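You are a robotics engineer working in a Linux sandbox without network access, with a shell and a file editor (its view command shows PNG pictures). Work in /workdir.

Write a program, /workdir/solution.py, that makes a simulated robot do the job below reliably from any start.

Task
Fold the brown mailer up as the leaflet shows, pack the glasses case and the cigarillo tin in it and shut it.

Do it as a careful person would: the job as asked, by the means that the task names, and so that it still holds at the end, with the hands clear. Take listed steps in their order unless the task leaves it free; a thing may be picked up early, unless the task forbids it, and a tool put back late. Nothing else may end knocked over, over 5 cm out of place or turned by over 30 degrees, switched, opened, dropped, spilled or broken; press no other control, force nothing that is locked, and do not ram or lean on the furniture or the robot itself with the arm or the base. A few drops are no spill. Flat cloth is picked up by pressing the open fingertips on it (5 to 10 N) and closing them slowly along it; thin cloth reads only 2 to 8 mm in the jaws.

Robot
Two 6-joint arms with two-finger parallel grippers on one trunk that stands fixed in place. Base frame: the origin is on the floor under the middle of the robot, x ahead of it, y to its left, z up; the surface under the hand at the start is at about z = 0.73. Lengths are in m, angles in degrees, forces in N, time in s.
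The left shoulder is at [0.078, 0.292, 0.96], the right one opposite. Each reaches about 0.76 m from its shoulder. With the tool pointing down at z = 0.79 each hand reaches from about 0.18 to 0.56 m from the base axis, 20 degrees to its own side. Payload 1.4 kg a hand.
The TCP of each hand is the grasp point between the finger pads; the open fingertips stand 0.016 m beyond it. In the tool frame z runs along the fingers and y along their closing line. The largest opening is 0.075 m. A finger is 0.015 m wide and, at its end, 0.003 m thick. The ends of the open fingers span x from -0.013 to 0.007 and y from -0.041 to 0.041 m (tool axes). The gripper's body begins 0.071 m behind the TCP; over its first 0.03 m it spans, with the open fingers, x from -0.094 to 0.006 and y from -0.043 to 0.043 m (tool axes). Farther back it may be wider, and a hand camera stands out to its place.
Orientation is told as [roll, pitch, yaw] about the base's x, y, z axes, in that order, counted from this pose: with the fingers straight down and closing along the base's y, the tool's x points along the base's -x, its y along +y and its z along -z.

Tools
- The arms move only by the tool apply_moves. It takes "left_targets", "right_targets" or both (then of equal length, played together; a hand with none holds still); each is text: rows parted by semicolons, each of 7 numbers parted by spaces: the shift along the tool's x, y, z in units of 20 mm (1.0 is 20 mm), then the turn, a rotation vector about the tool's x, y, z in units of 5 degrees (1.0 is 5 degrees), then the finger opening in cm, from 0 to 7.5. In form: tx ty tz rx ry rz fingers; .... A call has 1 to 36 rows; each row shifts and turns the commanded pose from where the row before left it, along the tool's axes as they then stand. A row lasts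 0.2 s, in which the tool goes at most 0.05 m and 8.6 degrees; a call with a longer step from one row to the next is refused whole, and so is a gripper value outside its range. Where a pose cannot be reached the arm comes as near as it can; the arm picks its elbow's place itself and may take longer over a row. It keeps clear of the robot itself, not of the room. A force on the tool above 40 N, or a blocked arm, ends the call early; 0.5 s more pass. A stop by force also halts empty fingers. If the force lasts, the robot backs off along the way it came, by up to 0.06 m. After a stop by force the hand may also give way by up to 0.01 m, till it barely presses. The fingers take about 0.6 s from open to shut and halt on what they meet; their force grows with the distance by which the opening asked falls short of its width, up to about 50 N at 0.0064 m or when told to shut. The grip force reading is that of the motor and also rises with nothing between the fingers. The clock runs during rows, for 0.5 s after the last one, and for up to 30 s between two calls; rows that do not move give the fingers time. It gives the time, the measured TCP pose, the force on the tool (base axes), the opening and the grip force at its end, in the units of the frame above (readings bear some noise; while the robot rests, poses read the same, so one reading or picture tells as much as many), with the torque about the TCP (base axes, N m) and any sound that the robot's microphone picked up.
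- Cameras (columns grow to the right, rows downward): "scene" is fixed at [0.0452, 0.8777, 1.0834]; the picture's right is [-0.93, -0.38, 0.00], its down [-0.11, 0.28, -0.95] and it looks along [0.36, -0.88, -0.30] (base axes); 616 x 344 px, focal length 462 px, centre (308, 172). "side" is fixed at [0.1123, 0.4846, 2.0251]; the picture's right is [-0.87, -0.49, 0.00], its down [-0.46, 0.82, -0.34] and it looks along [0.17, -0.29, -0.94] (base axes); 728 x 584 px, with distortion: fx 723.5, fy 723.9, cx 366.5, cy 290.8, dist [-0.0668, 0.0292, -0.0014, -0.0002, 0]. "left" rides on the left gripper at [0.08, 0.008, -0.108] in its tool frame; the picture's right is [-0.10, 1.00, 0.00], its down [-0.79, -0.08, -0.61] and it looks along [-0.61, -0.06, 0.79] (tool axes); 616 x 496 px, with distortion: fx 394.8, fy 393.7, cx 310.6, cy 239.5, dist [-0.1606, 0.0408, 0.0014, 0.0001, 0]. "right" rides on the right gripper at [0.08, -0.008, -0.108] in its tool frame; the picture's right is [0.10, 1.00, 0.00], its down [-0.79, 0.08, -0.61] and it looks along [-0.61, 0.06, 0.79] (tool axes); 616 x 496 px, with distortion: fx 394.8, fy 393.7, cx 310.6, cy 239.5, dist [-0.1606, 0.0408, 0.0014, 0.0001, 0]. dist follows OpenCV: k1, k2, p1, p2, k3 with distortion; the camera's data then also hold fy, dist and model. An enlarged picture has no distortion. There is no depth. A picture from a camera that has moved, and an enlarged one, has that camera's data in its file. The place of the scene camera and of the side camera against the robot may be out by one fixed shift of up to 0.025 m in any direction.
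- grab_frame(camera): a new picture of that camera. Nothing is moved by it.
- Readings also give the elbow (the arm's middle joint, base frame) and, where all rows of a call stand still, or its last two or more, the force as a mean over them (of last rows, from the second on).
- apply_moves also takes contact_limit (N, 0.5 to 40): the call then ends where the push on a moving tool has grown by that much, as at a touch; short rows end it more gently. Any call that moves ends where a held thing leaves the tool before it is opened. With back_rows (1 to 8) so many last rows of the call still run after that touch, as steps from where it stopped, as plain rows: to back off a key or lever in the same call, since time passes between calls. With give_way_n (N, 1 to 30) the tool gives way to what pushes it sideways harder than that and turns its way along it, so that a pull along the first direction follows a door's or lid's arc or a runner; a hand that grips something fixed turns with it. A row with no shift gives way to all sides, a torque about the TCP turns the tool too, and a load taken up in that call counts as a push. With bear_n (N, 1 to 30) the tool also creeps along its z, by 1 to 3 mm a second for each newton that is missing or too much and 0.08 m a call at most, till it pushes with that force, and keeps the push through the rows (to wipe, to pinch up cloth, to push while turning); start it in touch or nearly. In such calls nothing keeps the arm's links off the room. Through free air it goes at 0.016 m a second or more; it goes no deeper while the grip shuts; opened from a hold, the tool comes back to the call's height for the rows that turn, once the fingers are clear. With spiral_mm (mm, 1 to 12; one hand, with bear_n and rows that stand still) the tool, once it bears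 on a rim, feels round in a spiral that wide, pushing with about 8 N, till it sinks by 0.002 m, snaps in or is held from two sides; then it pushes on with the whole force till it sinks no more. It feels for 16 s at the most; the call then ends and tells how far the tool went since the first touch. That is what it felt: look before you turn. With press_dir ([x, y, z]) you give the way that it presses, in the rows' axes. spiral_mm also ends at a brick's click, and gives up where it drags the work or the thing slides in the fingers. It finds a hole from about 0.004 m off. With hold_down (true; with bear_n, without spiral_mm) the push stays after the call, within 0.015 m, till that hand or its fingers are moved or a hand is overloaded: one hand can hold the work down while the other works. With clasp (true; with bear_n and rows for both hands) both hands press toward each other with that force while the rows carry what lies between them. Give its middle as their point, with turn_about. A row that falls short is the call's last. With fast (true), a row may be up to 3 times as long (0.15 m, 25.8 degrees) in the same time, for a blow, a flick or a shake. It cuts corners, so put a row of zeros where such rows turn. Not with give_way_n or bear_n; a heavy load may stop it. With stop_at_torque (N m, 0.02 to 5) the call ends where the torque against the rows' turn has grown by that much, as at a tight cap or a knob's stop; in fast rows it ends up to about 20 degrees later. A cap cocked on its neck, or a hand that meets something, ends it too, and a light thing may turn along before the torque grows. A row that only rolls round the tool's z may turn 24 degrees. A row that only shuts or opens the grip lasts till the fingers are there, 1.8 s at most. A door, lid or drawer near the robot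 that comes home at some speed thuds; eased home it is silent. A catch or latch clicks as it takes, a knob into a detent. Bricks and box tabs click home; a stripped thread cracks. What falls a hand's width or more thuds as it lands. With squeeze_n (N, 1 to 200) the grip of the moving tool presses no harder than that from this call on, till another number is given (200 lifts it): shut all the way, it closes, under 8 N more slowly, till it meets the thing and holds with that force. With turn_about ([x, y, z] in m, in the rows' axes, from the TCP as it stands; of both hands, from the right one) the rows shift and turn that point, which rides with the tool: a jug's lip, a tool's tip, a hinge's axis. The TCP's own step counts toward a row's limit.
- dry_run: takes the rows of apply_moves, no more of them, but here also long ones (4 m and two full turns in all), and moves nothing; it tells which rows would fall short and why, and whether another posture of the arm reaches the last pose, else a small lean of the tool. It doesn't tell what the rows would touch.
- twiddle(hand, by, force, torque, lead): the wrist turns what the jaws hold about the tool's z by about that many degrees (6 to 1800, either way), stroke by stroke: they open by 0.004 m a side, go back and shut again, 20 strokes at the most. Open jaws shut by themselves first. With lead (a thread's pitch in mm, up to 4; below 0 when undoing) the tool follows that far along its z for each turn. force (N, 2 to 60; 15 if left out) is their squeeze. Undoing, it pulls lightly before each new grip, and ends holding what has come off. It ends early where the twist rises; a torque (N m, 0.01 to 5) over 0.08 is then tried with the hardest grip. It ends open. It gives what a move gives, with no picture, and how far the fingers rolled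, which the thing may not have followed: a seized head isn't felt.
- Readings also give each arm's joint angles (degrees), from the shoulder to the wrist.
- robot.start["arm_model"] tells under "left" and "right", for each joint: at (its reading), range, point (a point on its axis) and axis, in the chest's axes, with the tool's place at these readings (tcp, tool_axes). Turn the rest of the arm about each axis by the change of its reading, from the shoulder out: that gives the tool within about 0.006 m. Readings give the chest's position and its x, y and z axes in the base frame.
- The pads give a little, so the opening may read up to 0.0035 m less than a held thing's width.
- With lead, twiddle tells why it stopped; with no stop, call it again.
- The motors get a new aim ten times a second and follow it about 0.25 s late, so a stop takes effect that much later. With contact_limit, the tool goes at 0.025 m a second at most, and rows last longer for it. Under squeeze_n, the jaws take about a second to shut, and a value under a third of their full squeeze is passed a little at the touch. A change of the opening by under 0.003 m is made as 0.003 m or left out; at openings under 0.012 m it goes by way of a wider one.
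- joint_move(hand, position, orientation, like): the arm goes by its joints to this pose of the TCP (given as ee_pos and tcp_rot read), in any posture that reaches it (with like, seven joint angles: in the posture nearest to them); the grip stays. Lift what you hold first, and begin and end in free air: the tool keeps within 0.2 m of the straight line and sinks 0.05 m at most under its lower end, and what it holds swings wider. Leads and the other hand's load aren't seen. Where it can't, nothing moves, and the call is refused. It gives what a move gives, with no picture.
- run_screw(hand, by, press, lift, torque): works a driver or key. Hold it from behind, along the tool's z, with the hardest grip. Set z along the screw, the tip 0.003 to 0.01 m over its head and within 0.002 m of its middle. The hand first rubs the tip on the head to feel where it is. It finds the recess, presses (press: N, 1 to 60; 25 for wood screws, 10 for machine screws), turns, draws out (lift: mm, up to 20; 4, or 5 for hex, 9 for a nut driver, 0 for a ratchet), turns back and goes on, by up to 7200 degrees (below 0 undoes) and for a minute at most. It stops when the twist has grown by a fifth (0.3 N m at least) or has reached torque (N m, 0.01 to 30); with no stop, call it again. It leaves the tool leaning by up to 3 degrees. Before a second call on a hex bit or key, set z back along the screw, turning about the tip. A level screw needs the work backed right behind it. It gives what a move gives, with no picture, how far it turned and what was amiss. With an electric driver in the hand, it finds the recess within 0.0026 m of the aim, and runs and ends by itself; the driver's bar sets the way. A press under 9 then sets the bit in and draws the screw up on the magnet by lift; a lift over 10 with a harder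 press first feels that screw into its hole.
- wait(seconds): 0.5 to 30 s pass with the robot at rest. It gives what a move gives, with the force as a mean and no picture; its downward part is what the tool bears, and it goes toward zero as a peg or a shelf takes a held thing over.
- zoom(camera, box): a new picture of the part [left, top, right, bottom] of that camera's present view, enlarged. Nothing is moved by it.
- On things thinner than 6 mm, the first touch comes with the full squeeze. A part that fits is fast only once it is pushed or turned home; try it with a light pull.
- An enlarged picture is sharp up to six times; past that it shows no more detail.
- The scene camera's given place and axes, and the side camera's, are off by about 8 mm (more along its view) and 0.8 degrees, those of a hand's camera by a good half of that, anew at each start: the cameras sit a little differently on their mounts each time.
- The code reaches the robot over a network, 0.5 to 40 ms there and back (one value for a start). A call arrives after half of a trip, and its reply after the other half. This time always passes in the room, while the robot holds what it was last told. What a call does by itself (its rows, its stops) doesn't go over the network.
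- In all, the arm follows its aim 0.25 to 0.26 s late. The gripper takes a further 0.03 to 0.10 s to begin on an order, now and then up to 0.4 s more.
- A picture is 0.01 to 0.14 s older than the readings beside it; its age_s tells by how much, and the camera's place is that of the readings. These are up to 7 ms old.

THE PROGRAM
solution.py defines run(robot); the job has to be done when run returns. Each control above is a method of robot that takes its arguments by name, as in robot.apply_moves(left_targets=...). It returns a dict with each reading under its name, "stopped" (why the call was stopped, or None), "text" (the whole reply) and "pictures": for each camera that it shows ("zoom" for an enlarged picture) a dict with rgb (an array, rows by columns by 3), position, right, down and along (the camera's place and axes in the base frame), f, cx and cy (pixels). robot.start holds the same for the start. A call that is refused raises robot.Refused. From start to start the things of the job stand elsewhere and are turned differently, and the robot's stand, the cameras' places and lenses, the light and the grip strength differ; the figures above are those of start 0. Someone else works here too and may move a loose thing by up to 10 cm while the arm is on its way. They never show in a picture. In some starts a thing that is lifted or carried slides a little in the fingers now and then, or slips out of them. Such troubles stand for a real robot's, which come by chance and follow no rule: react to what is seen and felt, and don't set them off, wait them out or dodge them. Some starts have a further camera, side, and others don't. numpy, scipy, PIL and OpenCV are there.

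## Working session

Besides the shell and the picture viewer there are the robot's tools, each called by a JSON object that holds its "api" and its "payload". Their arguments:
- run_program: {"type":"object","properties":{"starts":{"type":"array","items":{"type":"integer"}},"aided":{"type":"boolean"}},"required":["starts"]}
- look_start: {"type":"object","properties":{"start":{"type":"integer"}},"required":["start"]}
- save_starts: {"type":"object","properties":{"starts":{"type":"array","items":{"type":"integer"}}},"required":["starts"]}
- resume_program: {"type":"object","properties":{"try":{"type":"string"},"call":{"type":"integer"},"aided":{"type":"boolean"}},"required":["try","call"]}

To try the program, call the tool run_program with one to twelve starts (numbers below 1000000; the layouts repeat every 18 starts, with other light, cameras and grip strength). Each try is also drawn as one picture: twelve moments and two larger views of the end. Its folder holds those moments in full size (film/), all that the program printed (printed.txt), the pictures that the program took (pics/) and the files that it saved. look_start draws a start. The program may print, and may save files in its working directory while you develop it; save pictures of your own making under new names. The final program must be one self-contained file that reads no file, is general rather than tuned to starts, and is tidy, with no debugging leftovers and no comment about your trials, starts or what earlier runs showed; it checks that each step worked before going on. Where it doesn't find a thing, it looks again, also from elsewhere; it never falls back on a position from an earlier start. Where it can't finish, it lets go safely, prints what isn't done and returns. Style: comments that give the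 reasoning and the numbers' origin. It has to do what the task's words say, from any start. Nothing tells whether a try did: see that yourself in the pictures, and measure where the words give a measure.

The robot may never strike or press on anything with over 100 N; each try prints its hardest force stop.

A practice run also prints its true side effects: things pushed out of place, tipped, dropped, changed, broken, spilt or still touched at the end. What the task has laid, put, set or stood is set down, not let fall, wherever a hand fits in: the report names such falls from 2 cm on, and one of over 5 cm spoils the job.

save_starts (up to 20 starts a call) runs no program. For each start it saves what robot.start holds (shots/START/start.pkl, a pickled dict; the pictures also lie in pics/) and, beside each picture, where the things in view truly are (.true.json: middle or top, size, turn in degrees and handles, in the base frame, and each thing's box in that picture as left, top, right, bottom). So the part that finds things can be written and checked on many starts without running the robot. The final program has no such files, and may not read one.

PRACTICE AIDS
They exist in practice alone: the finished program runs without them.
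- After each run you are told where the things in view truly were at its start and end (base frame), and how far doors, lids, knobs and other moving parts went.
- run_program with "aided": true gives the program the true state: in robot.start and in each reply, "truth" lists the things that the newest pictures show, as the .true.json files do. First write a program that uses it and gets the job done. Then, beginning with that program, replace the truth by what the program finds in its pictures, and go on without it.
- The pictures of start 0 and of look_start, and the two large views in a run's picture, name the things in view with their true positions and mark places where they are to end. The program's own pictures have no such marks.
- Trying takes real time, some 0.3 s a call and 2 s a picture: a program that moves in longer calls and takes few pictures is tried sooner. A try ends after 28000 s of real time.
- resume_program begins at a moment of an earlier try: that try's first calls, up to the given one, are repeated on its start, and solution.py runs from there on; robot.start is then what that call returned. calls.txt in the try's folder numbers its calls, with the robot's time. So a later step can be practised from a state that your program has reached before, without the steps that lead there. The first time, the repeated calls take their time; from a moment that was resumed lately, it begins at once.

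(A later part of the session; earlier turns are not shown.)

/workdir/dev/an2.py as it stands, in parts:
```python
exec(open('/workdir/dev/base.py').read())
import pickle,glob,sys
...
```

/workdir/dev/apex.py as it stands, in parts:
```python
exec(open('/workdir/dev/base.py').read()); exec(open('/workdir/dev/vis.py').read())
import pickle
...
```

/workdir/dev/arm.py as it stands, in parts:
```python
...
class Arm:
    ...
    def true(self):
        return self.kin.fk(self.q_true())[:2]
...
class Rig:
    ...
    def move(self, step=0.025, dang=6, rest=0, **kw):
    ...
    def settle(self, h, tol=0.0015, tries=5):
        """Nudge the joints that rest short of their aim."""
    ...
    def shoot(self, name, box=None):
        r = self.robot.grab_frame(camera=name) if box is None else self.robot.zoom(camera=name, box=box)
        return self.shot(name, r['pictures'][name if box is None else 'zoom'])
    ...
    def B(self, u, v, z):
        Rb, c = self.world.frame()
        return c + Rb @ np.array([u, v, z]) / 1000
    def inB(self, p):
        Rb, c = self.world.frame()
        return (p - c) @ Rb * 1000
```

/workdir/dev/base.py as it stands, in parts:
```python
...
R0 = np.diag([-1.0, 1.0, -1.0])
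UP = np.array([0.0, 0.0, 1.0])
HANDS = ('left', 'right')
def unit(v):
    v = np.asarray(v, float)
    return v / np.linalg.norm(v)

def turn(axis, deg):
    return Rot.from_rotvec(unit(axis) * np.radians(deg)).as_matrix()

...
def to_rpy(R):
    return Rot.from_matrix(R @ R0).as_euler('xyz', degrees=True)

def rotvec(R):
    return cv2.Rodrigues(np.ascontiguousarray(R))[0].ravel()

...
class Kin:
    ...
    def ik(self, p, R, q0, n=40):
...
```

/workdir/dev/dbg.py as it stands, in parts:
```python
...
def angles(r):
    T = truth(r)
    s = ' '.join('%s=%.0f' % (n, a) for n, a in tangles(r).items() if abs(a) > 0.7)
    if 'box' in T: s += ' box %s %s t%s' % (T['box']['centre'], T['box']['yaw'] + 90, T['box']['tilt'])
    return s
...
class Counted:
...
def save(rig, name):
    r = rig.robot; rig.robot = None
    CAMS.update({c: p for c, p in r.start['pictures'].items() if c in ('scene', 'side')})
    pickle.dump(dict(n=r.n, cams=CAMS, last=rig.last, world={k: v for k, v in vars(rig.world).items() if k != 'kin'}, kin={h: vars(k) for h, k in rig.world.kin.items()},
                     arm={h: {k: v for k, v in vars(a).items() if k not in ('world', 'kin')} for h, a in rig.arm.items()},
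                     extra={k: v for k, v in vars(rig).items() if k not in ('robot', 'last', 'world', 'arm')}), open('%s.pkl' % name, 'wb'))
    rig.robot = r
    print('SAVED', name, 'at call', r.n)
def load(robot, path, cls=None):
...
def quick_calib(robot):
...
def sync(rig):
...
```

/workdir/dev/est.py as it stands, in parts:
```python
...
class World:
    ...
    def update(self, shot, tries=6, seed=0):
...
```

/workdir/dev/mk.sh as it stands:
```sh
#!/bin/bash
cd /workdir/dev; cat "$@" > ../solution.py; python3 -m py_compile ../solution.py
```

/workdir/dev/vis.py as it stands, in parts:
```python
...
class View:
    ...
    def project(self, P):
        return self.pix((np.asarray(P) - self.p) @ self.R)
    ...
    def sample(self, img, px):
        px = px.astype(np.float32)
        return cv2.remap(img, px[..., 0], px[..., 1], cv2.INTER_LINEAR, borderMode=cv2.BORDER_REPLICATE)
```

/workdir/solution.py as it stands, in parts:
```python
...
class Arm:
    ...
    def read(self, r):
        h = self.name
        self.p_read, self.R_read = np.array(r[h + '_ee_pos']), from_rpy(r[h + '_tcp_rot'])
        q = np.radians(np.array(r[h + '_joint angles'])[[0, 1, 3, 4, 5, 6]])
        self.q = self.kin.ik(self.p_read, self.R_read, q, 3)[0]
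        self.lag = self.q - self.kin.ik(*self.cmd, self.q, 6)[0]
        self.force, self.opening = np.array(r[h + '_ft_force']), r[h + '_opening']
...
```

View /workdir/start0/pics/000_side.png

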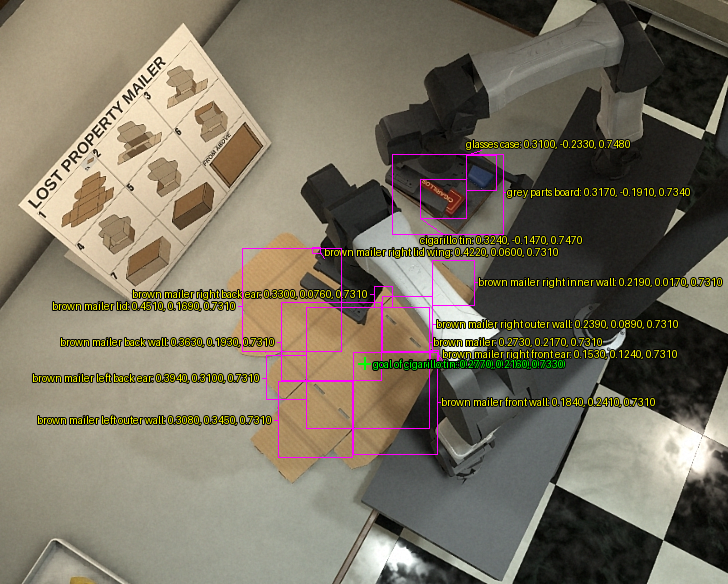

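View /workdir/start0/pics/000_scene.png

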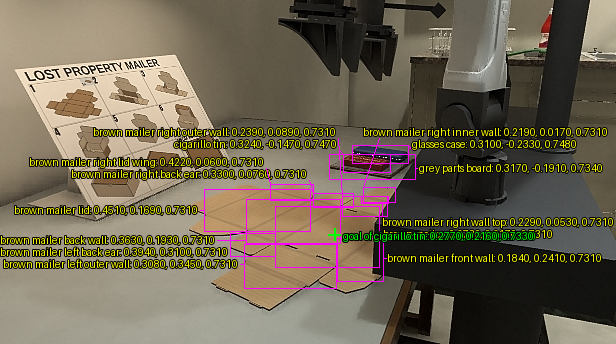

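```bash
cd /workdir && ls runs runs/012_start11 runs/001* pics | head -120; python3 -c "
import json
d=json.load(open('shots/11/pics/000_side.true.json'))
print(json.dumps(d)[:6000])"
```

```text
pics:
a.png
all_scene0.png
all_scene1.png
all_side0.png
all_side1.png
leaf.png
mos.png

runs:
002_start7
003_start3
004_start11
005_start16
006_start11
006_start2
007_start16
008_start11
009_start11
010_start11
011_start11
012_start11

runs/012_start11:
calls.txt
ear.pkl
film
film.png
pics
printed.txt
solution.py
{"time_s": 0.0, "things": [{"name": "brown mailer", "centre": [0.306, 0.027, 0.731], "size": [0.196, 0.118, 0.003], "yaw": -104.0, "tilt": 0, "foot_top_z": [0.73, 0.733], "box": [340, 249, 447, 342]}, {"name": "glasses case", "centre": [0.404, -0.417, 0.748], "size": [0.135, 0.052, 0.021], "yaw": -29.0, "tilt": 0, "foot_top_z": [0.738, 0.759]}, {"name": "brown mailer inside", "top": [0.31, 0.026, 0.733], "size": [0.152, 0.091], "yaw": -104.0}, {"name": "cigarillo tin", "centre": [0.446, -0.34, 0.747], "size": [0.105, 0.048, 0.018], "yaw": -29.0, "tilt": 0, "foot_top_z": [0.738, 0.756], "box": [189, 311, 220, 336]}, {"name": "grey parts board", "centre": [0.424, -0.38, 0.734], "size": [0.16, 0.17, 0.008], "yaw": -29.0, "tilt": 0, "foot_top_z": [0.73, 0.738], "box": [144, 248, 251, 351]}, {"name": "brown mailer front wall", "centre": [0.216, 0.049, 0.731], "moves": "turns", "axis": [0.24, 0.97, 0.0], "pivot": [0.249, 0.041, 0.731], "now": 0.0, "shut_open": [90.0, 0.0], "box": [369, 223, 459, 293]}, {"name": "brown mailer back wall", "centre": [0.397, 0.005, 0.731], "moves": "turns", "axis": [-0.24, -0.97, 0.0], "pivot": [0.364, 0.013, 0.731], "now": -0.0, "shut_open": [90.0, 0.0], "box": [326, 297, 420, 370]}, {"name": "brown mailer right inner wall", "centre": [0.258, -0.174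, 0.731], "handles": [[0.252, -0.199, 0.731]], "moves": "turns", "axis": [-0.97, 0.24, 0.0], "pivot": [0.266, -0.141, 0.731], "now": 0.0, "shut_open": [90.0, 0.0], "box": [285, 220, 337, 278]}, {"name": "brown mailer left outer wall", "centre": [0.338, 0.156, 0.731], "moves": "turns", "axis": [0.97, -0.24, 0.0], "pivot": [0.33, 0.122, 0.731], "now": -0.0, "shut_open": [90.0, 0.0], "box": [420, 294, 476, 359]}, {"name": "brown mailer left front ear", "centre": [0.246, 0.166, 0.731], "handles": [[0.255, 0.185, 0.731]], "moves": "turns", "axis": [0.97, -0.24, 0.0], "pivot": [0.238, 0.141, 0.731], "now": -0.0, "shut_open": [90.0, 0.0], "box": [447, 268, 479, 303]}, {"name": "brown mailer right outer wall", "centre": [0.275, -0.102, 0.731], "moves": "turns", "axis": [-0.97, 0.24, 0.0], "pivot": [0.283, -0.069, 0.731], "now": -0.0, "shut_open": [90.0, 0.0], "box": [312, 233, 367, 297]}, {"name": "brown mailer right front ear", "centre": [0.189, -0.069, 0.731], "handles": [[0.188, -0.09, 0.731]], "moves": "turns", "axis": [-0.97, 0.24, 0.0], "pivot": [0.193, -0.043, 0.731], "now": -0.0, "shut_open": [90.0, 0.0], "box": [348, 218, 384, 248]}, {"name": "brown mailer right back ear", "centre": [0.367, -0.113, 0.731], "handles": [[0.358, -0.132, 0.731]], "moves": "turns", "axis": [-0.97, 0.24, 0.0], "pivot": [0.375, -0.088, 0.731], "now": 0.0, "shut_open": [90.0, 0.0], "box": [308, 287, 341, 324]}, {"name": "brown mailer right wall top", "centre": [0.266, -0.138, 0.731], "moves": "turns", "axis": [-0.97, 0.24, 0.0], "pivot": [0.267, -0.135, 0.731], "now": 0.0, "shut_open": [90.0, 0.0], "box": [311, 233, 339, 280]}, {"name": "brown mailer left wall top", "centre": [0.347, 0.192, 0.731], "moves": "turns", "axis": [0.97, -0.24, 0.0], "pivot": [0.346, 0.188, 0.731], "now": 0.0, "shut_open":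 [90.0, 0.0], "box": [450, 311, 477, 358]}, {"name": "brown mailer left back ear", "centre": [0.424, 0.123, 0.731], "handles": [[0.425, 0.144, 0.731]], "moves": "turns", "axis": [0.97, -0.24, 0.0], "pivot": [0.42, 0.097, 0.731], "now": 0.0, "shut_open": [90.0, 0.0], "box": [404, 342, 440, 375]}]}ls: cannot access 'runs/001*': No such file or directory
```

View /workdir/pics/leaf.png

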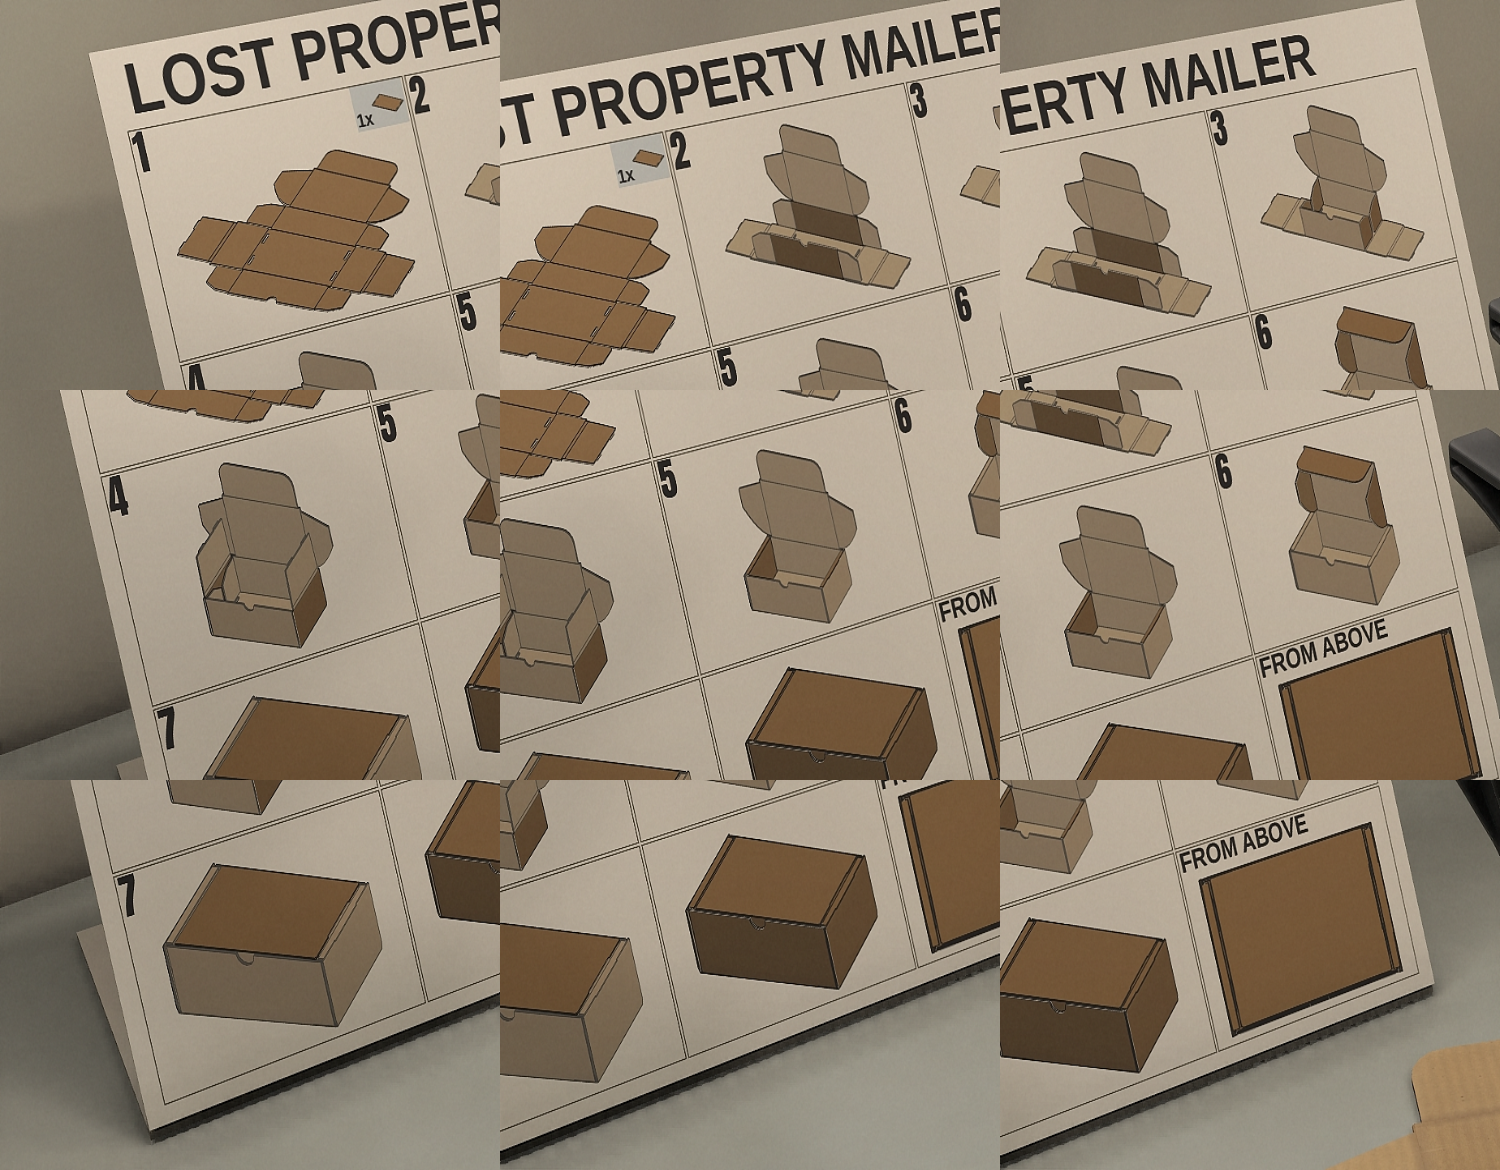

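```bash
cd /workdir && tail -40 runs/012_start11/printed.txt; ls runs/012_start11/pics runs/012_start11/film; cat dev/e8.py; cat dev/sheet.py; nproc; free -g; python3 -c "import mujoco" ; which gcc g++ cc
```

```text
40 tip [  86.8 -142.2   29.6] F [ 0.  -3.8 -0.2] bearR=32 
50 tip [  86.9 -138.6   34.8] F [ 1.  -3.9  0.2] bearR=38 
60 tip [  86.9 -130.9   42.7] F [-0.5 -4.1  1.6] bearR=49 
rel tip [  86.1 -164.7   47.1] F [ 2.1  1.2 -0.3] bearR=21 
wait tip [  86.8 -165.7   47.2] F [ 1.   2.  -0.8] bearR=21 
rdy tip [  83.5 -169.2   10.2] F [-1.  -0.2  0.7] bearR=21 
80 tip [  85.7 -111.1   37.7] F [-2.5 -2.1  0.3] bearR=72 
rel tip [  85.  -134.9   11.5] F [-0.2  0.9  2.2] bearR=37 
100 tip [ 84.8 -95.5  39.6] F [-1.1 -2.9  0.6] bearR=92 
rel tip [  85.9 -135.2   11.4] F [-0.4 -0.5  1.4] bearR=47 
120 tip [ 85.4 -79.6  35.6] F [-2.1 -2.2  1.2] bearR=116 
rel tip [  86.5 -134.9   11.4] F [0.5 1.2 0.4] bearR=60 
140 tip [ 85.4 -67.7  27.9] F [-1.2 -1.9  1.4] bearR=137 
rel tip [  85.1 -134.7   11.8] F [-0.3  0.   1.7] bearR=72 
160 tip [ 85.1 -60.2  17. ] F [-2.3 -2.5  0.7] bearR=157 
rel tip [  86.6 -135.3   11.2] F [-1.1  1.4  1.8] bearR=84 
wait tip [  85.3 -137.5    9. ] F [0.1 0.2 0.8] bearR=84 
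SAVED ear at call 50
runs/012_start11/film:
00_42s.png
01_49s.png
02_54s.png
03_60s.png
04_66s.png
05_75s.png
06_91s.png
07_100s.png
08_112s.png
09_125s.png
10_162s.png
11_162s.png

runs/012_start11/pics:
043_zoom.json
043_zoom.png
069_zoom.json
069_zoom.png
def run(robot):
    rig = load(robot, '/workdir/runs/008_start11/calib.pkl'); W = rig.world
    Rb = W.frame()[0]
    a = rig.arm['right']; l = rig.arm['left']
    rig.move(left=[(rig.B(0, 40, 40),), (rig.B(20, 100, 40),), (rig.B(20, 100, 19),), (None, None, None, [0, 0, -18])], step=0.01)
    tip = a.touch = np.array([0, -0.0375, 0.016])
    def show(tag=''):
        p, R = a.true(); print(tag, 'tip', rig.inB(p + R @ tip), 'F', a.force @ Rb, angles(rig.last))
    for tilt, N, step in ((7, 5, 0.003), (20, 5, 0.008), (35, 5, 0.003), (48, 5, 0.003)):
        Rb = sync(rig)
        Rr = Rb @ turn([1, 0, 0], tilt) @ R0
        P = lambda u, v, z: rig.B(u, v, z) - Rr @ tip
        rig.move(right=[(P(88, -156, 60), Rr, 7.5, [0, 0, 0]), (P(88, -154, 10),)])
        rig.settle('right')
        f = W.update(rig.shoot('right'), 2)
        rig.move(right=[(None,)]); rig.settle('right')
        rig.move(right=[(P(88, -154, 0), None, None, [0, 0, -1.5]), (P(88, -149, 0), None, None, Rb @ [0, N, -2])], step=0.003); show(tilt)
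        rig.robot.zoom(camera='right', box=[150, 120, 290, 240])
        L = 54; way = []
        for th in range(0, 31, 10):
            t = np.radians(th)
            way.append((P(88, -95 - L * np.cos(t), 1 + L * np.sin(t)), None, None, Rb @ (N * np.array([0, np.cos(t), -np.sin(t)]) + 0.5 * np.array([0, np.sin(t), np.cos(t)]))))
        rig.move(right=way, step=step); show(th)
        rig.robot.zoom(camera='right', box=[150, 120, 290, 240])
        if tangles(rig.last).get('right back ear', tangles(rig.last).get('bearR', 0)) > 10: break
    save(rig, 'ear')
import sys,glob,cv2,numpy as np
# usage: sheet.py runprefix cols width pattern [slice]
d=sorted(glob.glob('/workdir/runs/%s*'%sys.argv[1]))[-1]
cols=int(sys.argv[2]); w=int(sys.argv[3])
fs=[f for f in sorted(glob.glob(d+'/'+(sys.argv[4] if len(sys.argv)>4 else 'pics/*.png'))) if '/000_' not in f]
if len(sys.argv)>5: fs=eval('fs[%s]'%sys.argv[5])
ims=[]
for f in fs:
    im=cv2.imread(f); im=cv2.resize(im,(w,int(im.shape[0]*w/im.shape[1])),interpolation=cv2.INTER_AREA)
    im=(255*(im/255.)**0.75).astype(np.uint8)
    cv2.putText(im,f.split('/')[-1][:-4],(3,14),0,0.5,(0,0,255),1); ims.append(im)
rows=[]
for i in range(0,len(ims),cols):
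    r=ims[i:i+cols]; h=max(x.shape[0] for x in r)
    r=[np.pad(x,((0,h-x.shape[0]),(0,0),(0,0))) for x in r]+[np.zeros((h,w,3),np.uint8)]*(cols-len(r))
    rows.append(np.hstack(r))
cv2.imwrite('/workdir/pics/a.png',np.vstack(rows)); print(d,len(fs))
2
               total        used        free      shared  buff/cache   available
Mem:               3           0           3           0           0           3
Swap:              0           0           0which: no gcc in (/usr/local/sbin:/usr/local/bin:/usr/sbin:/usr/bin:/sbin:/bin)
which: no g++ in (/usr/local/sbin:/usr/local/bin:/usr/sbin:/usr/bin:/sbin:/bin)
which: no cc in (/usr/local/sbin:/usr/local/bin:/usr/sbin:/usr/bin:/sbin:/bin)
```

```bash
cd /workdir
cat > dev/map.py <<'E'
import pickle, json, sys
exec(open('/workdir/dev/base.py').read()); exec(open('/workdir/dev/vis.py').read())
ims=[]
S=0.004
for n in range(18):
    st=pickle.load(open('/workdir/shots/%d/start.pkl'%n,'rb'))
    v=View(st['pictures']['side'])
    xs=np.arange(1.0,-0.0,-S); ys=np.arange(0.7,-0.6,-S)
    P=np.stack(list(np.meshgrid(xs,ys,indexing='ij'))+[np.full((len(xs),len(ys)),0.73)],-1)
    im=v.sample(v.rgb,v.project(P))[...,::-1].copy()
    im=(255*(im/255.)**0.7).astype(np.uint8)
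    px=lambda p:(int((0.7-p[1])/S),int((1.0-p[0])/S))
    for y in (0.3,-0.3):
        cv2.circle(im,px((0.06,y)),int(0.535/S),(0,160,0),1)
    cv2.line(im,px((0,0)),px((1,0)),(255,0,0),1); cv2.line(im,px((0.4,-0.05)),px((0.4,0.05)),(255,0,0),1)
    cv2.putText(im,str(n),(3,18),0,0.6,(0,0,255),2)
    ims.append(im)
ims+= [0*ims[0]]*2
cv2.imwrite('/workdir/pics/a.png',np.vstack([np.hstack(ims[i:i+5]) for i in range(0,20,5)]))
E
python3 dev/map.py
```

```text
(no output)
```

View /workdir/pics/a.png

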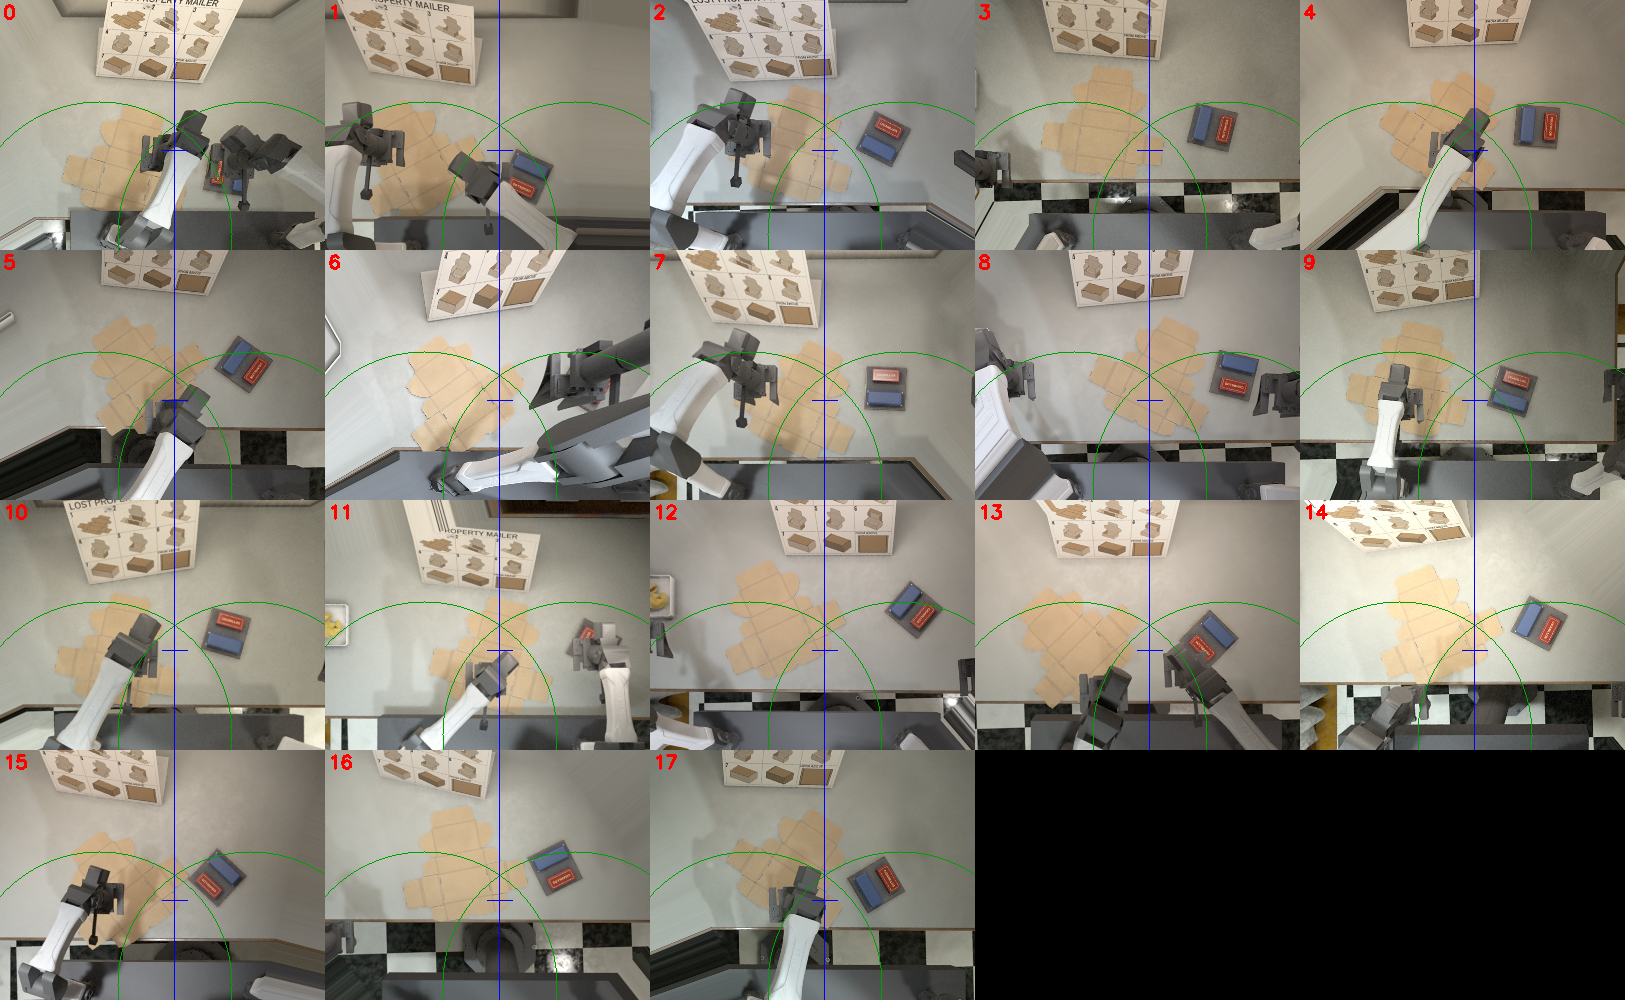

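```bash
cd /workdir/dev && cat > e10.py <<'E'
def run(robot):
    rig = quick_calib(robot); W = rig.world
    Rb = sync(rig)
    a = rig.arm['right']; l = rig.arm['left']
    print(angles(rig.last))
    Rl = Rb @ turn([0, 1, 0], -8) @ R0
    rig.move(left=[(rig.B(0, 0, 80), Rl, 7.5), (rig.B(0, 0, 22),)]); rig.settle('left')
    rig.move(left=[(rig.B(0, 0, 19), None, None, [0, 0, -10])], step=0.005)
    print(angles(rig.last), l.force)
    goal = np.array([0.39, 0.04, rig.B(0, 0, 19)[2]])
    rig.move(left=[(goal, Rb.T @ Rl)], step=0.006, dang=2)
    print(angles(rig.last), l.force, l.true()[0] * 1000, to_rpy(l.true()[1]))
    rig.move(left=[(goal + UP * 0.03, None, None, [0, 0, 0])], step=0.01)
    Rb = sync(rig)
    print(angles(rig.last))
    save(rig, 'flat')
    rig.move(left=[(rig.B(30, 105, 40), Rb @ turn([0, 1, 0], -5) @ R0), (rig.B(30, 105, 19),), (None, None, None, [0, 0, -18])], step=0.01)
    tip = a.touch = np.array([0, -0.0375, 0.016])
    def show(tag=''):
        p, R = a.true(); print(tag, 'tip', rig.inB(p + R @ tip), 'F', a.force @ Rb, angles(rig.last))
    Rr = Rb @ turn([0, 1, 0], -7) @ turn(UP, 90) @ R0
    tip = a.touch = np.array([0, 0.0375, 0.016])
    P = lambda u, v, z: rig.B(u, v, z) - Rr @ tip
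    V = -70
    rig.move(right=[(P(-134, V, 80), Rr, 7.5, [0, 0, 0]), (P(-132, V, 10),)])
    rig.settle('right')
    f = W.update(rig.shoot('right'), 2)
    rig.move(right=[(None,)]); rig.settle('right'); show('rdy')
    save(rig, 'edge')
    N = 8; L = 68
    rig.move(right=[(P(-132, V, 0), None, None, [0, 0, -1.5]), (P(-127, V, 0), None, None, Rb @ [N, 0, -2])], step=0.003); show('push')
    def arc(th, N):
        t = np.radians(th)
        return (P(-59 - L * np.cos(t), V, 1 + L * np.sin(t)), None, None, Rb @ (N * np.array([np.cos(t), 0, -np.sin(t)]) + 1.0 * np.array([np.sin(t), 0, np.cos(t)])))
    rig.move(right=[arc(th, N) for th in range(0, 31, 10)], step=0.004); show(30)
    rig.robot.zoom(camera='right', box=[300, 100, 500, 260])
    rig.move(right=[arc(th, 5) for th in range(40, 61, 10)], step=0.004); show(60)
    save(rig, 'up')
E
./mk.sh base.py vis.py est.py arm.py dbg.py e10.py
```

```text
(no output)
```

{"api": "run_program", "payload": {"starts": [8], "aided": true}}

```text
start 8: the program ran to its end; ended at 75 s after 42 calls; force stops 0; side effects: parcel is still touched; parcel left side is still touched; picture: runs/013_start8/film.png
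truly, at the start (base frame, m): brown mailer middle [0.428, 0.015, 0.731], turned -116.0 degrees; glasses case middle [0.537, -0.331, 0.748], turned 76.0 degrees; brown mailer inside top [0.431, 0.013, 0.733], turned -116.0 degrees; cigarillo tin middle [0.452, -0.31, 0.747], turned 76.0 degrees; brown mailer right inner wall middle [0.337, -0.171, 0.731], turned to 0.0 degrees (shut 90.0, open 0.0); brown mailer right wall top middle [0.353, -0.138, 0.731], turned to 0.0 degrees (shut 90.0, open 0.0); grey parts board middle [0.496, -0.321, 0.734], turned 76.0 degrees; brown mailer right outer wall middle [0.369, -0.104, 0.731], turned to -0.0 degrees (shut 90.0, open 0.0); brown mailer right back ear middle [0.457, -0.135, 0.731], turned to 0.0 degrees (shut 90.0, open 0.0); brown mailer left front ear middle [0.399, 0.164, 0.731], turned to -0.0 degrees (shut 90.0, open 0.0); brown mailer left inner wall middle [0.518, 0.2, 0.731], turned to 0.0 degrees (shut 90.0, open 0.0); brown mailer right front ear middle [0.292, -0.054, 0.731], turned to -0.0 degrees (shut 90.0, open 0.0); brown mailer left wall top middle [0.502, 0.167, 0.731], turned to 0.0 degrees (shut 90.0, open 0.0); brown mailer right lid wing middle [0.544, -0.167, 0.731], turned to 0.0 degrees (shut 90.0, open 0.0); brown mailer left outer wall middle [0.486, 0.134, 0.731], turned to -0.0 degrees (shut 90.0, open 0.0); yellow napkin middle [0.587, 0.742, 0.753], its own corners [[0.574, 0.752, 0.737], [0.623, 0.677, 0.735], [0.592, 0.706, 0.776], [0.6, 0.794, 0.735]], 15% lying open
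truly, at the end (base frame, m): brown mailer middle [0.414, 0.023, 0.731], turned -115.0 degrees; glasses case middle [0.537, -0.331, 0.748], turned 76.0 degrees; brown mailer inside top [0.418, 0.022, 0.733], turned -115.0 degrees; cigarillo tin middle [0.452, -0.31, 0.747], turned 76.0 degrees; brown mailer left outer wall middle [0.47, 0.143, 0.731], turned to -0.0 degrees (shut 90.0, open 0.0); brown mailer left wall top middle [0.486, 0.177, 0.731], turned to 0.1 degrees (shut 90.0, open 0.0); brown mailer left back ear middle [0.549, 0.094, 0.732], turned to 0.0 degrees (shut 90.0, open 0.0); brown mailer left inner wall middle [0.502, 0.211, 0.732], turned to 0.0 degrees (shut 90.0, open 0.0); brown mailer left front ear middle [0.383, 0.172, 0.732], turned to 0.0 degrees (shut 90.0, open 0.0); brown mailer back wall middle [0.499, -0.016, 0.731], turned to 0.0 degrees (shut 90.0, open 0.0); brown mailer front wall middle [0.33, 0.063, 0.732], turned to 0.0 degrees (shut 90.0, open 0.0); brown mailer left lid wing middle [0.629, 0.047, 0.732], turned to 0.0 degrees (shut 90.0, open 0.0); brown mailer right outer wall middle [0.358, -0.097, 0.731], turned to -0.0 degrees (shut 90.0, open 0.0); brown mailer right wall top middle [0.342, -0.13, 0.731], turned to 0.0 degrees (shut 90.0, open 0.0); brown mailer right front ear middle [0.28, -0.048, 0.732], turned to 0.0 degrees (shut 90.0, open 0.0); brown mailer right inner wall middle [0.327, -0.164, 0.732], turned to 0.0 degrees (shut 90.0, open 0.0)
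truly, parts that move: brown mailer right inner wall turns from 90 (shut) to 0 (open) degrees: 0 at the start, 0 to 0 on the way, 0 at the end; brown mailer right wall top turns from 90 (shut) to 0 (open) degrees: 0 at the start, 0 to 0 on the way, 0 at the end; brown mailer right outer wall turns from 90 (shut) to 0 (open) degrees: -0 at the start, -0 to -0 on the way, -0 at the end; brown mailer right back ear turns from 90 (shut) to 0 (open) degrees: 0 at the start, 0 to 0 on the way, 0 at the end; brown mailer left front ear turns from 90 (shut) to 0 (open) degrees: -0 at the start, -0 to -0 on the way, 0 at the end; brown mailer left inner wall turns from 90 (shut) to 0 (open) degrees: 0 at the start, 0 to 0 on the way, 0 at the end; brown mailer right front ear turns from 90 (shut) to 0 (open) degrees: -0 at the start, -0 to -0 on the way, 0 at the end; brown mailer left wall top turns from 90 (shut) to 0 (open) degrees: 0 at the start, 0 to 0.1 on the way, 0.1 at the end
left [-6.1  0.9 -3.2] 130 158 1.6 [ 0.1  0.2 -0.3 -1.6  0.7  0.8  0.   0.1  0.9  1. ] [ 0.  0. -0. -0.  0.  0.]
left [-6.7  1.6 -2.8] 234 269 5.4 [ 0.5 -0.9  1.3 -2.5  0.8  1.4  0.   0.1  0.7  1. ] [ 0.  -0.1 -0.  -0.1 -0.1  0. ]
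left [-5.4  0.7 -3.2] 145 195 1.5 [ 0.6 -1.   1.6 -2.8  1.2  1.5  0.   0.1  0.7  1. ] [-0.  -0.   0.  -0.   0.1  0.1]
right [3.2 4.8 4.6] 268 294 5.9 [-0.   0.5 -0.6  0.1  1.4  4.   0.   0.1  1.   1. ] [-0.   0.  -0.   0.   0.1  0.1]
right None 240 287 0.6 [-0.   0.5 -0.5  0.2  1.5  3.9  0.   0.1  1.1  1. ] [ 0.  -0.   0.   0.1  0.  -0.1]
right None 208 249 0.6 [-0.   0.5 -0.5  0.2  1.5  3.9  0.   0.1  1.1  1. ] [-0.  -0.1 -0.  -0.   0.1 -0.2]
 box [0.428, 0.015, 0.731] -26.0 t0
 box [0.428, 0.015, 0.731] -26.0 t0 [ 0.2  2.8 14. ]
 box [0.421, 0.019, 0.731] -25.0 t0 [ 5.7 -4.3  7.9] [427.4  23.8 754.8] [ -2.7 -16.7  -0.2]
 box [0.414, 0.023, 0.731] -25.0 t0
SAVED flat at call 24
SHORT ['right hand out of reach, approached as far as the arm can: row 14 (row 14: the arm would meet the other arm; short by 0.003 m and 1.0 degrees)']
SHORT ['right hand out of reach, approached as far as the arm can: row 1 (row 1: the arm would meet the other arm; short by 0.018 m and 3.0 degrees)']
rdy tip [-108.3 -113.2  110.3] F [-0.7 -2.4  0.5]  box [0.414, 0.023, 0.731] -25.0 t0
SAVED edge at call 38
push tip [ -52.9 -132.   101.6] F [-0.8 -2.7 -0.8]  box [0.414, 0.023, 0.731] -25.0 t0
30 tip [ -42.5 -133.2  134.3] F [-0.1  0.5 -2. ]  box [0.414, 0.023, 0.731] -25.0 t0
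60 tip [ -43.1 -134.9  156.5] F [-0.9 -0.2 -2.1]  box [0.414, 0.023, 0.731] -25.0 t0
SAVED up at call 42
```

View /workdir/runs/013_start8/film.png

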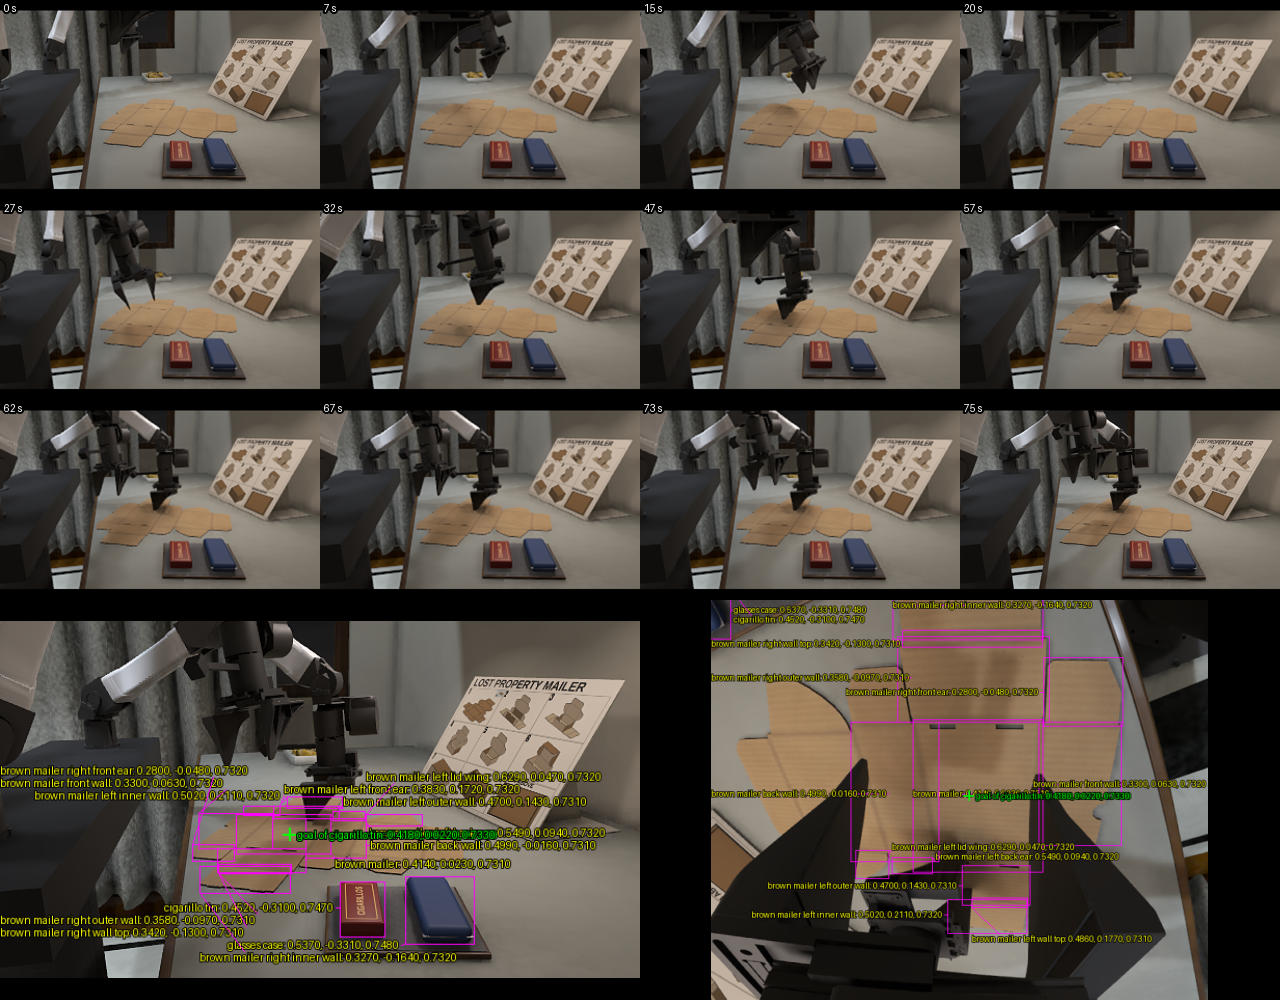

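```bash
cd /workdir/dev && cat > e11.py <<'E'
import re, time
def run(robot):
    rig = Rig(Counted(robot))
    rig.move(left=[([0.33, 0.33, 0.95], R0, 7.5)], right=[([0.33, -0.33, 0.95], R0, 7.5)], rest=2)
    rng = np.random.default_rng(int(robot.start['left_ee_pos'][0] * 1e4))
    def pose(h, p):
        sh = np.array([0.06, 0.3 if h == 'left' else -0.3, 0])
        head = np.degrees(np.arctan2(*(p - sh)[[1, 0]]))
        d = turn(UP, head + rng.uniform(-120, 120)) @ [0, -1, 0]
        return p, turn(d, rng.uniform(0, 50)) @ turn(UP, head + rng.uniform(-105, 105)) @ R0
    def rows(a, poses, g):
        p0, Ra = a.cmd; out = []
        for p, R in poses:
            out.append(' '.join('%.5f' % x for x in [*(Ra.T @ (p - p0) / 0.02), *(np.degrees(rotvec(Ra.T @ R)) / 5), g])); p0, Ra = p, R
        return ';'.join(out)
    data = []
    while len(data) < 330:
        fix, mov = HANDS if rng.random() < 0.5 else HANDS[::-1]
        sg = 1 if fix == 'left' else -1
        A = pose(fix, np.array([rng.uniform(0.33, 0.5), rng.uniform(-0.08, 0.08), rng.uniform(0.76, 0.85)]))
        B = pose(mov, A[0] + rng.normal(size=3) * [0.07, 0.02, 0.05] + [0, 0, 0.02])
        d = unit([rng.normal() * 0.3, -sg, abs(rng.normal()) * 0.2])
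        path = [(B[0] + d * s, B[1]) for s in np.linspace(0.30, -0.03, 34)]
        ka, kb = rig.arm[fix], rig.arm[mov]
        qa, e = ka.kin.ik(*A, ka.q)
        if e > 1e-4 or min(p[0][2] for p in path) < 0.74: continue
        qs = []; q = kb.q
        for P in path:
            q, e = kb.kin.ik(*P, q)
            if e > 1e-4: break
            qs.append(q)
        if len(qs) < 34: continue
        g = rng.choice([0, 7.5], 2)
        try:
            r = robot.dry_run(**{fix + '_targets': rows(ka, [ka.cmd] + [A] * 35, g[0]), mov + '_targets': rows(kb, [path[0]] * 2 + path, g[1])})
        except robot.Refused as ex:
            print(ex); continue
        if len(data) < 3: print(r['text'][:900])
        data.append(dict(fix=fix, qa=qa, qs=qs, g=g, text=r['text']))
    pickle.dump(dict(data=data, start={k: v for k, v in robot.start.items() if k != 'pictures'}), open('clear.pkl', 'wb'))
E
./mk.sh base.py vis.py est.py arm.py dbg.py e11.py
```

```text
(no output)
```

{"api": "run_program", "payload": {"starts": [8]}}

```text
start 8: the program ran to its end; ended at 15 s after 331 calls; force stops 0; side effects: none; picture: runs/014_start8/film.png
truly, at the start (base frame, m): brown mailer middle [0.428, 0.015, 0.731], turned -116.0 degrees; glasses case middle [0.537, -0.331, 0.748], turned 76.0 degrees; brown mailer inside top [0.431, 0.013, 0.733], turned -116.0 degrees; cigarillo tin middle [0.452, -0.31, 0.747], turned 76.0 degrees; brown mailer right inner wall middle [0.337, -0.171, 0.731], turned to 0.0 degrees (shut 90.0, open 0.0); brown mailer right wall top middle [0.353, -0.138, 0.731], turned to 0.0 degrees (shut 90.0, open 0.0); grey parts board middle [0.496, -0.321, 0.734], turned 76.0 degrees; brown mailer right outer wall middle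 [0.369, -0.104, 0.731], turned to -0.0 degrees (shut 90.0, open 0.0); brown mailer right back ear middle [0.457, -0.135, 0.731], turned to 0.0 degrees (shut 90.0, open 0.0); brown mailer left front ear middle [0.399, 0.164, 0.731], turned to -0.0 degrees (shut 90.0, open 0.0); brown mailer left inner wall middle [0.518, 0.2, 0.731], turned to 0.0 degrees (shut 90.0, open 0.0); brown mailer right front ear middle [0.292, -0.054, 0.731], turned to -0.0 degrees (shut 90.0, open 0.0); brown mailer left wall top middle [0.502, 0.167, 0.731], turned to 0.0 degrees (shut 90.0, open 0.0); brown mailer right lid wing middle [0.544, -0.167, 0.731], turned to 0.0 degrees (shut 90.0, open 0.0); brown mailer left outer wall middle [0.486, 0.134, 0.731], turned to -0.0 degrees (shut 90.0, open 0.0); yellow napkin middle [0.587, 0.742, 0.753], its own corners [[0.574, 0.752, 0.737], [0.623, 0.677, 0.735], [0.592, 0.706, 0.776], [0.6, 0.794, 0.735]], 15% lying open
truly, at the end (base frame, m): brown mailer middle [0.428, 0.015, 0.731], turned -116.0 degrees; glasses case middle [0.537, -0.331, 0.748], turned 76.0 degrees; brown mailer inside top [0.431, 0.013, 0.733], turned -116.0 degrees; cigarillo tin middle [0.452, -0.31, 0.747], turned 76.0 degrees; brown mailer right inner wall middle [0.337, -0.171, 0.731], turned to 0.0 degrees (shut 90.0, open 0.0); grey parts board middle [0.496, -0.321, 0.734], turned 76.0 degrees; brown mailer left front ear middle [0.399, 0.164, 0.731], turned to -0.0 degrees (shut 90.0, open 0.0); brown mailer right wall top middle [0.353, -0.138, 0.731], turned to 0.0 degrees (shut 90.0, open 0.0); brown mailer left inner wall middle [0.518, 0.2, 0.731], turned to 0.0 degrees (shut 90.0, open 0.0); brown mailer right outer wall middle [0.369, -0.104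, 0.731], turned to -0.0 degrees (shut 90.0, open 0.0); brown mailer right back ear middle [0.457, -0.135, 0.731], turned to 0.0 degrees (shut 90.0, open 0.0); brown mailer left wall top middle [0.502, 0.167, 0.731], turned to 0.0 degrees (shut 90.0, open 0.0); brown mailer left outer wall middle [0.486, 0.134, 0.731], turned to -0.0 degrees (shut 90.0, open 0.0); brown mailer right lid wing middle [0.544, -0.167, 0.731], turned to 0.0 degrees (shut 90.0, open 0.0); brown mailer front wall middle [0.344, 0.055, 0.731], turned to 0.0 degrees (shut 90.0, open 0.0); brown mailer right front ear middle [0.292, -0.054, 0.731], turned to -0.0 degrees (shut 90.0, open 0.0)
truly, parts that move: brown mailer right inner wall turns from 90 (shut) to 0 (open) degrees: 0 at the start, 0 to 0 on the way, 0 at the end; brown mailer right wall top turns from 90 (shut) to 0 (open) degrees: 0 at the start, 0 to 0 on the way, 0 at the end; brown mailer right outer wall turns from 90 (shut) to 0 (open) degrees: -0 at the start, -0 to -0 on the way, -0 at the end; brown mailer right back ear turns from 90 (shut) to 0 (open) degrees: 0 at the start, 0 to 0 on the way, 0 at the end; brown mailer left front ear turns from 90 (shut) to 0 (open) degrees: -0 at the start, -0 to -0 on the way, -0 at the end; brown mailer left inner wall turns from 90 (shut) to 0 (open) degrees: 0 at the start, 0 to 0 on the way, 0 at the end; brown mailer right front ear turns from 90 (shut) to 0 (open) degrees: -0 at the start, -0 to -0 on the way, -0 at the end; brown mailer left wall top turns from 90 (shut) to 0 (open) degrees: 0 at the start, 0 to 0 on the way, 0 at the end
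every row is in reach
every row is in reach
every row is in reach
```

```bash
cd /workdir; python3 -c "
import pickle,collections,re
d=pickle.load(open('runs/014_start8/clear.pkl','rb'))
c=collections.Counter(re.sub(r'[\d.]+','#',x['text'])[:170] for x in d['data'])
for k,v in c.most_common(10): print(v,k)
print([x['text'] for x in d['data'] if 'meet' in x['text']][:2])
import json; print(json.dumps(d['start']['arm_model']['left']))
"
```

```text
41 every row is in reach
10 right hand would fall short: row #, #, #, #, #, #, #, #, #, # (row #: the arm would meet the other arm; short by # m and # degrees; another posture of the arm reaches the
9 right hand would fall short: row #, #, #, #, #, #, #, #, #, #, #, #, # (row #: the arm would meet the other arm; short by # m and # degrees; another posture of the arm re
9 right hand would fall short: row #, #, #, #, #, # (row #: the arm would meet the other arm; short by # m and # degrees; another posture of the arm reaches the last pose)
9 right hand would fall short: row #, #, #, #, #, #, #, #, #, #, #, #, #, #, #, #, #, #, #, #, # (row #: the arm would meet the other arm; short by # m and # degrees; anoth
9 right hand would fall short: row #, #, #, #, #, #, #, #, #, #, #, #, #, #, # (row #: the arm would meet the other arm; short by # m and # degrees; another posture of the 
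8 right hand would fall short: row #, #, #, #, #, #, #, # (row #: the arm would meet the other arm; short by # m and # degrees; another posture of the arm reaches the last 
7 left hand would fall short: row #, #, #, #, #, #, #, #, #, #, # (row #: the arm would meet the other arm; short by # m and # degrees; another posture of the arm reaches t
7 right hand would fall short: row #, #, #, #, #, #, #, #, #, #, #, #, #, #, #, #, #, #, #, #, #, #, #, #, #, #, #, #, #, #, #, #, #, #, #, # (row #: the arm would meet the
7 right hand would fall short: row #, #, #, #, #, #, #, #, #, #, #, #, #, # (row #: the arm would meet the other arm; short by # m and # degrees; another posture of the arm
['left hand would fall short: row 26, 27, 28, 29, 30, 31, 32, 33, 34, 35, 36 (row 26: the arm would meet the other arm; short by 0.008 m and 0.0 degrees; another posture of the arm reaches the last pose)', 'right hand would fall short: row 28, 29, 30, 31, 32, 33, 34, 35, 36 (row 28: the arm would meet the other arm; short by 0.012 m and 0.0 degrees; another posture of the arm reaches the last pose)']
{"at": [-22.36, 25.78, 0.01, 81.59, 72.06, 90.67, -21.58], "range": [[-148.0, 173.0], [-88.0, 118.0], [0.0, 0.0], [2.0, 175.0], [-88.0, 88.0], [2.0, 178.0], [-118.0, 118.0]], "point": [[0.06, 0.3, -0.0409], [0.0785, 0.3076, 0.0], [0.0785, 0.3076, 0.0], [0.1847, 0.3513, 0.2377], [0.4175, 0.447, 0.2218], [0.4547, 0.4624, 0.1482], [0.4183, 0.4479, 0.1126]], "axis": [[0.0, 0.0, -1.0], [-0.3804, 0.9248, 0.0], [0.0, 0.0, 0.0], [-0.3804, 0.9248, 0.0], [-0.3804, 0.9248, 0.0], [0.9248, 0.3804, 0.0099], [-0.0048, -0.0145, 0.9999]], "slides": [false, false, false, false, false, false, false], "tcp": [0.375, 0.4492, -0.0186], "tool_axes": [[-0.9999, -0.0136, -0.005], [-0.0136, 0.9998, 0.0145], [0.0048, 0.0145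, -0.9999]]}
```

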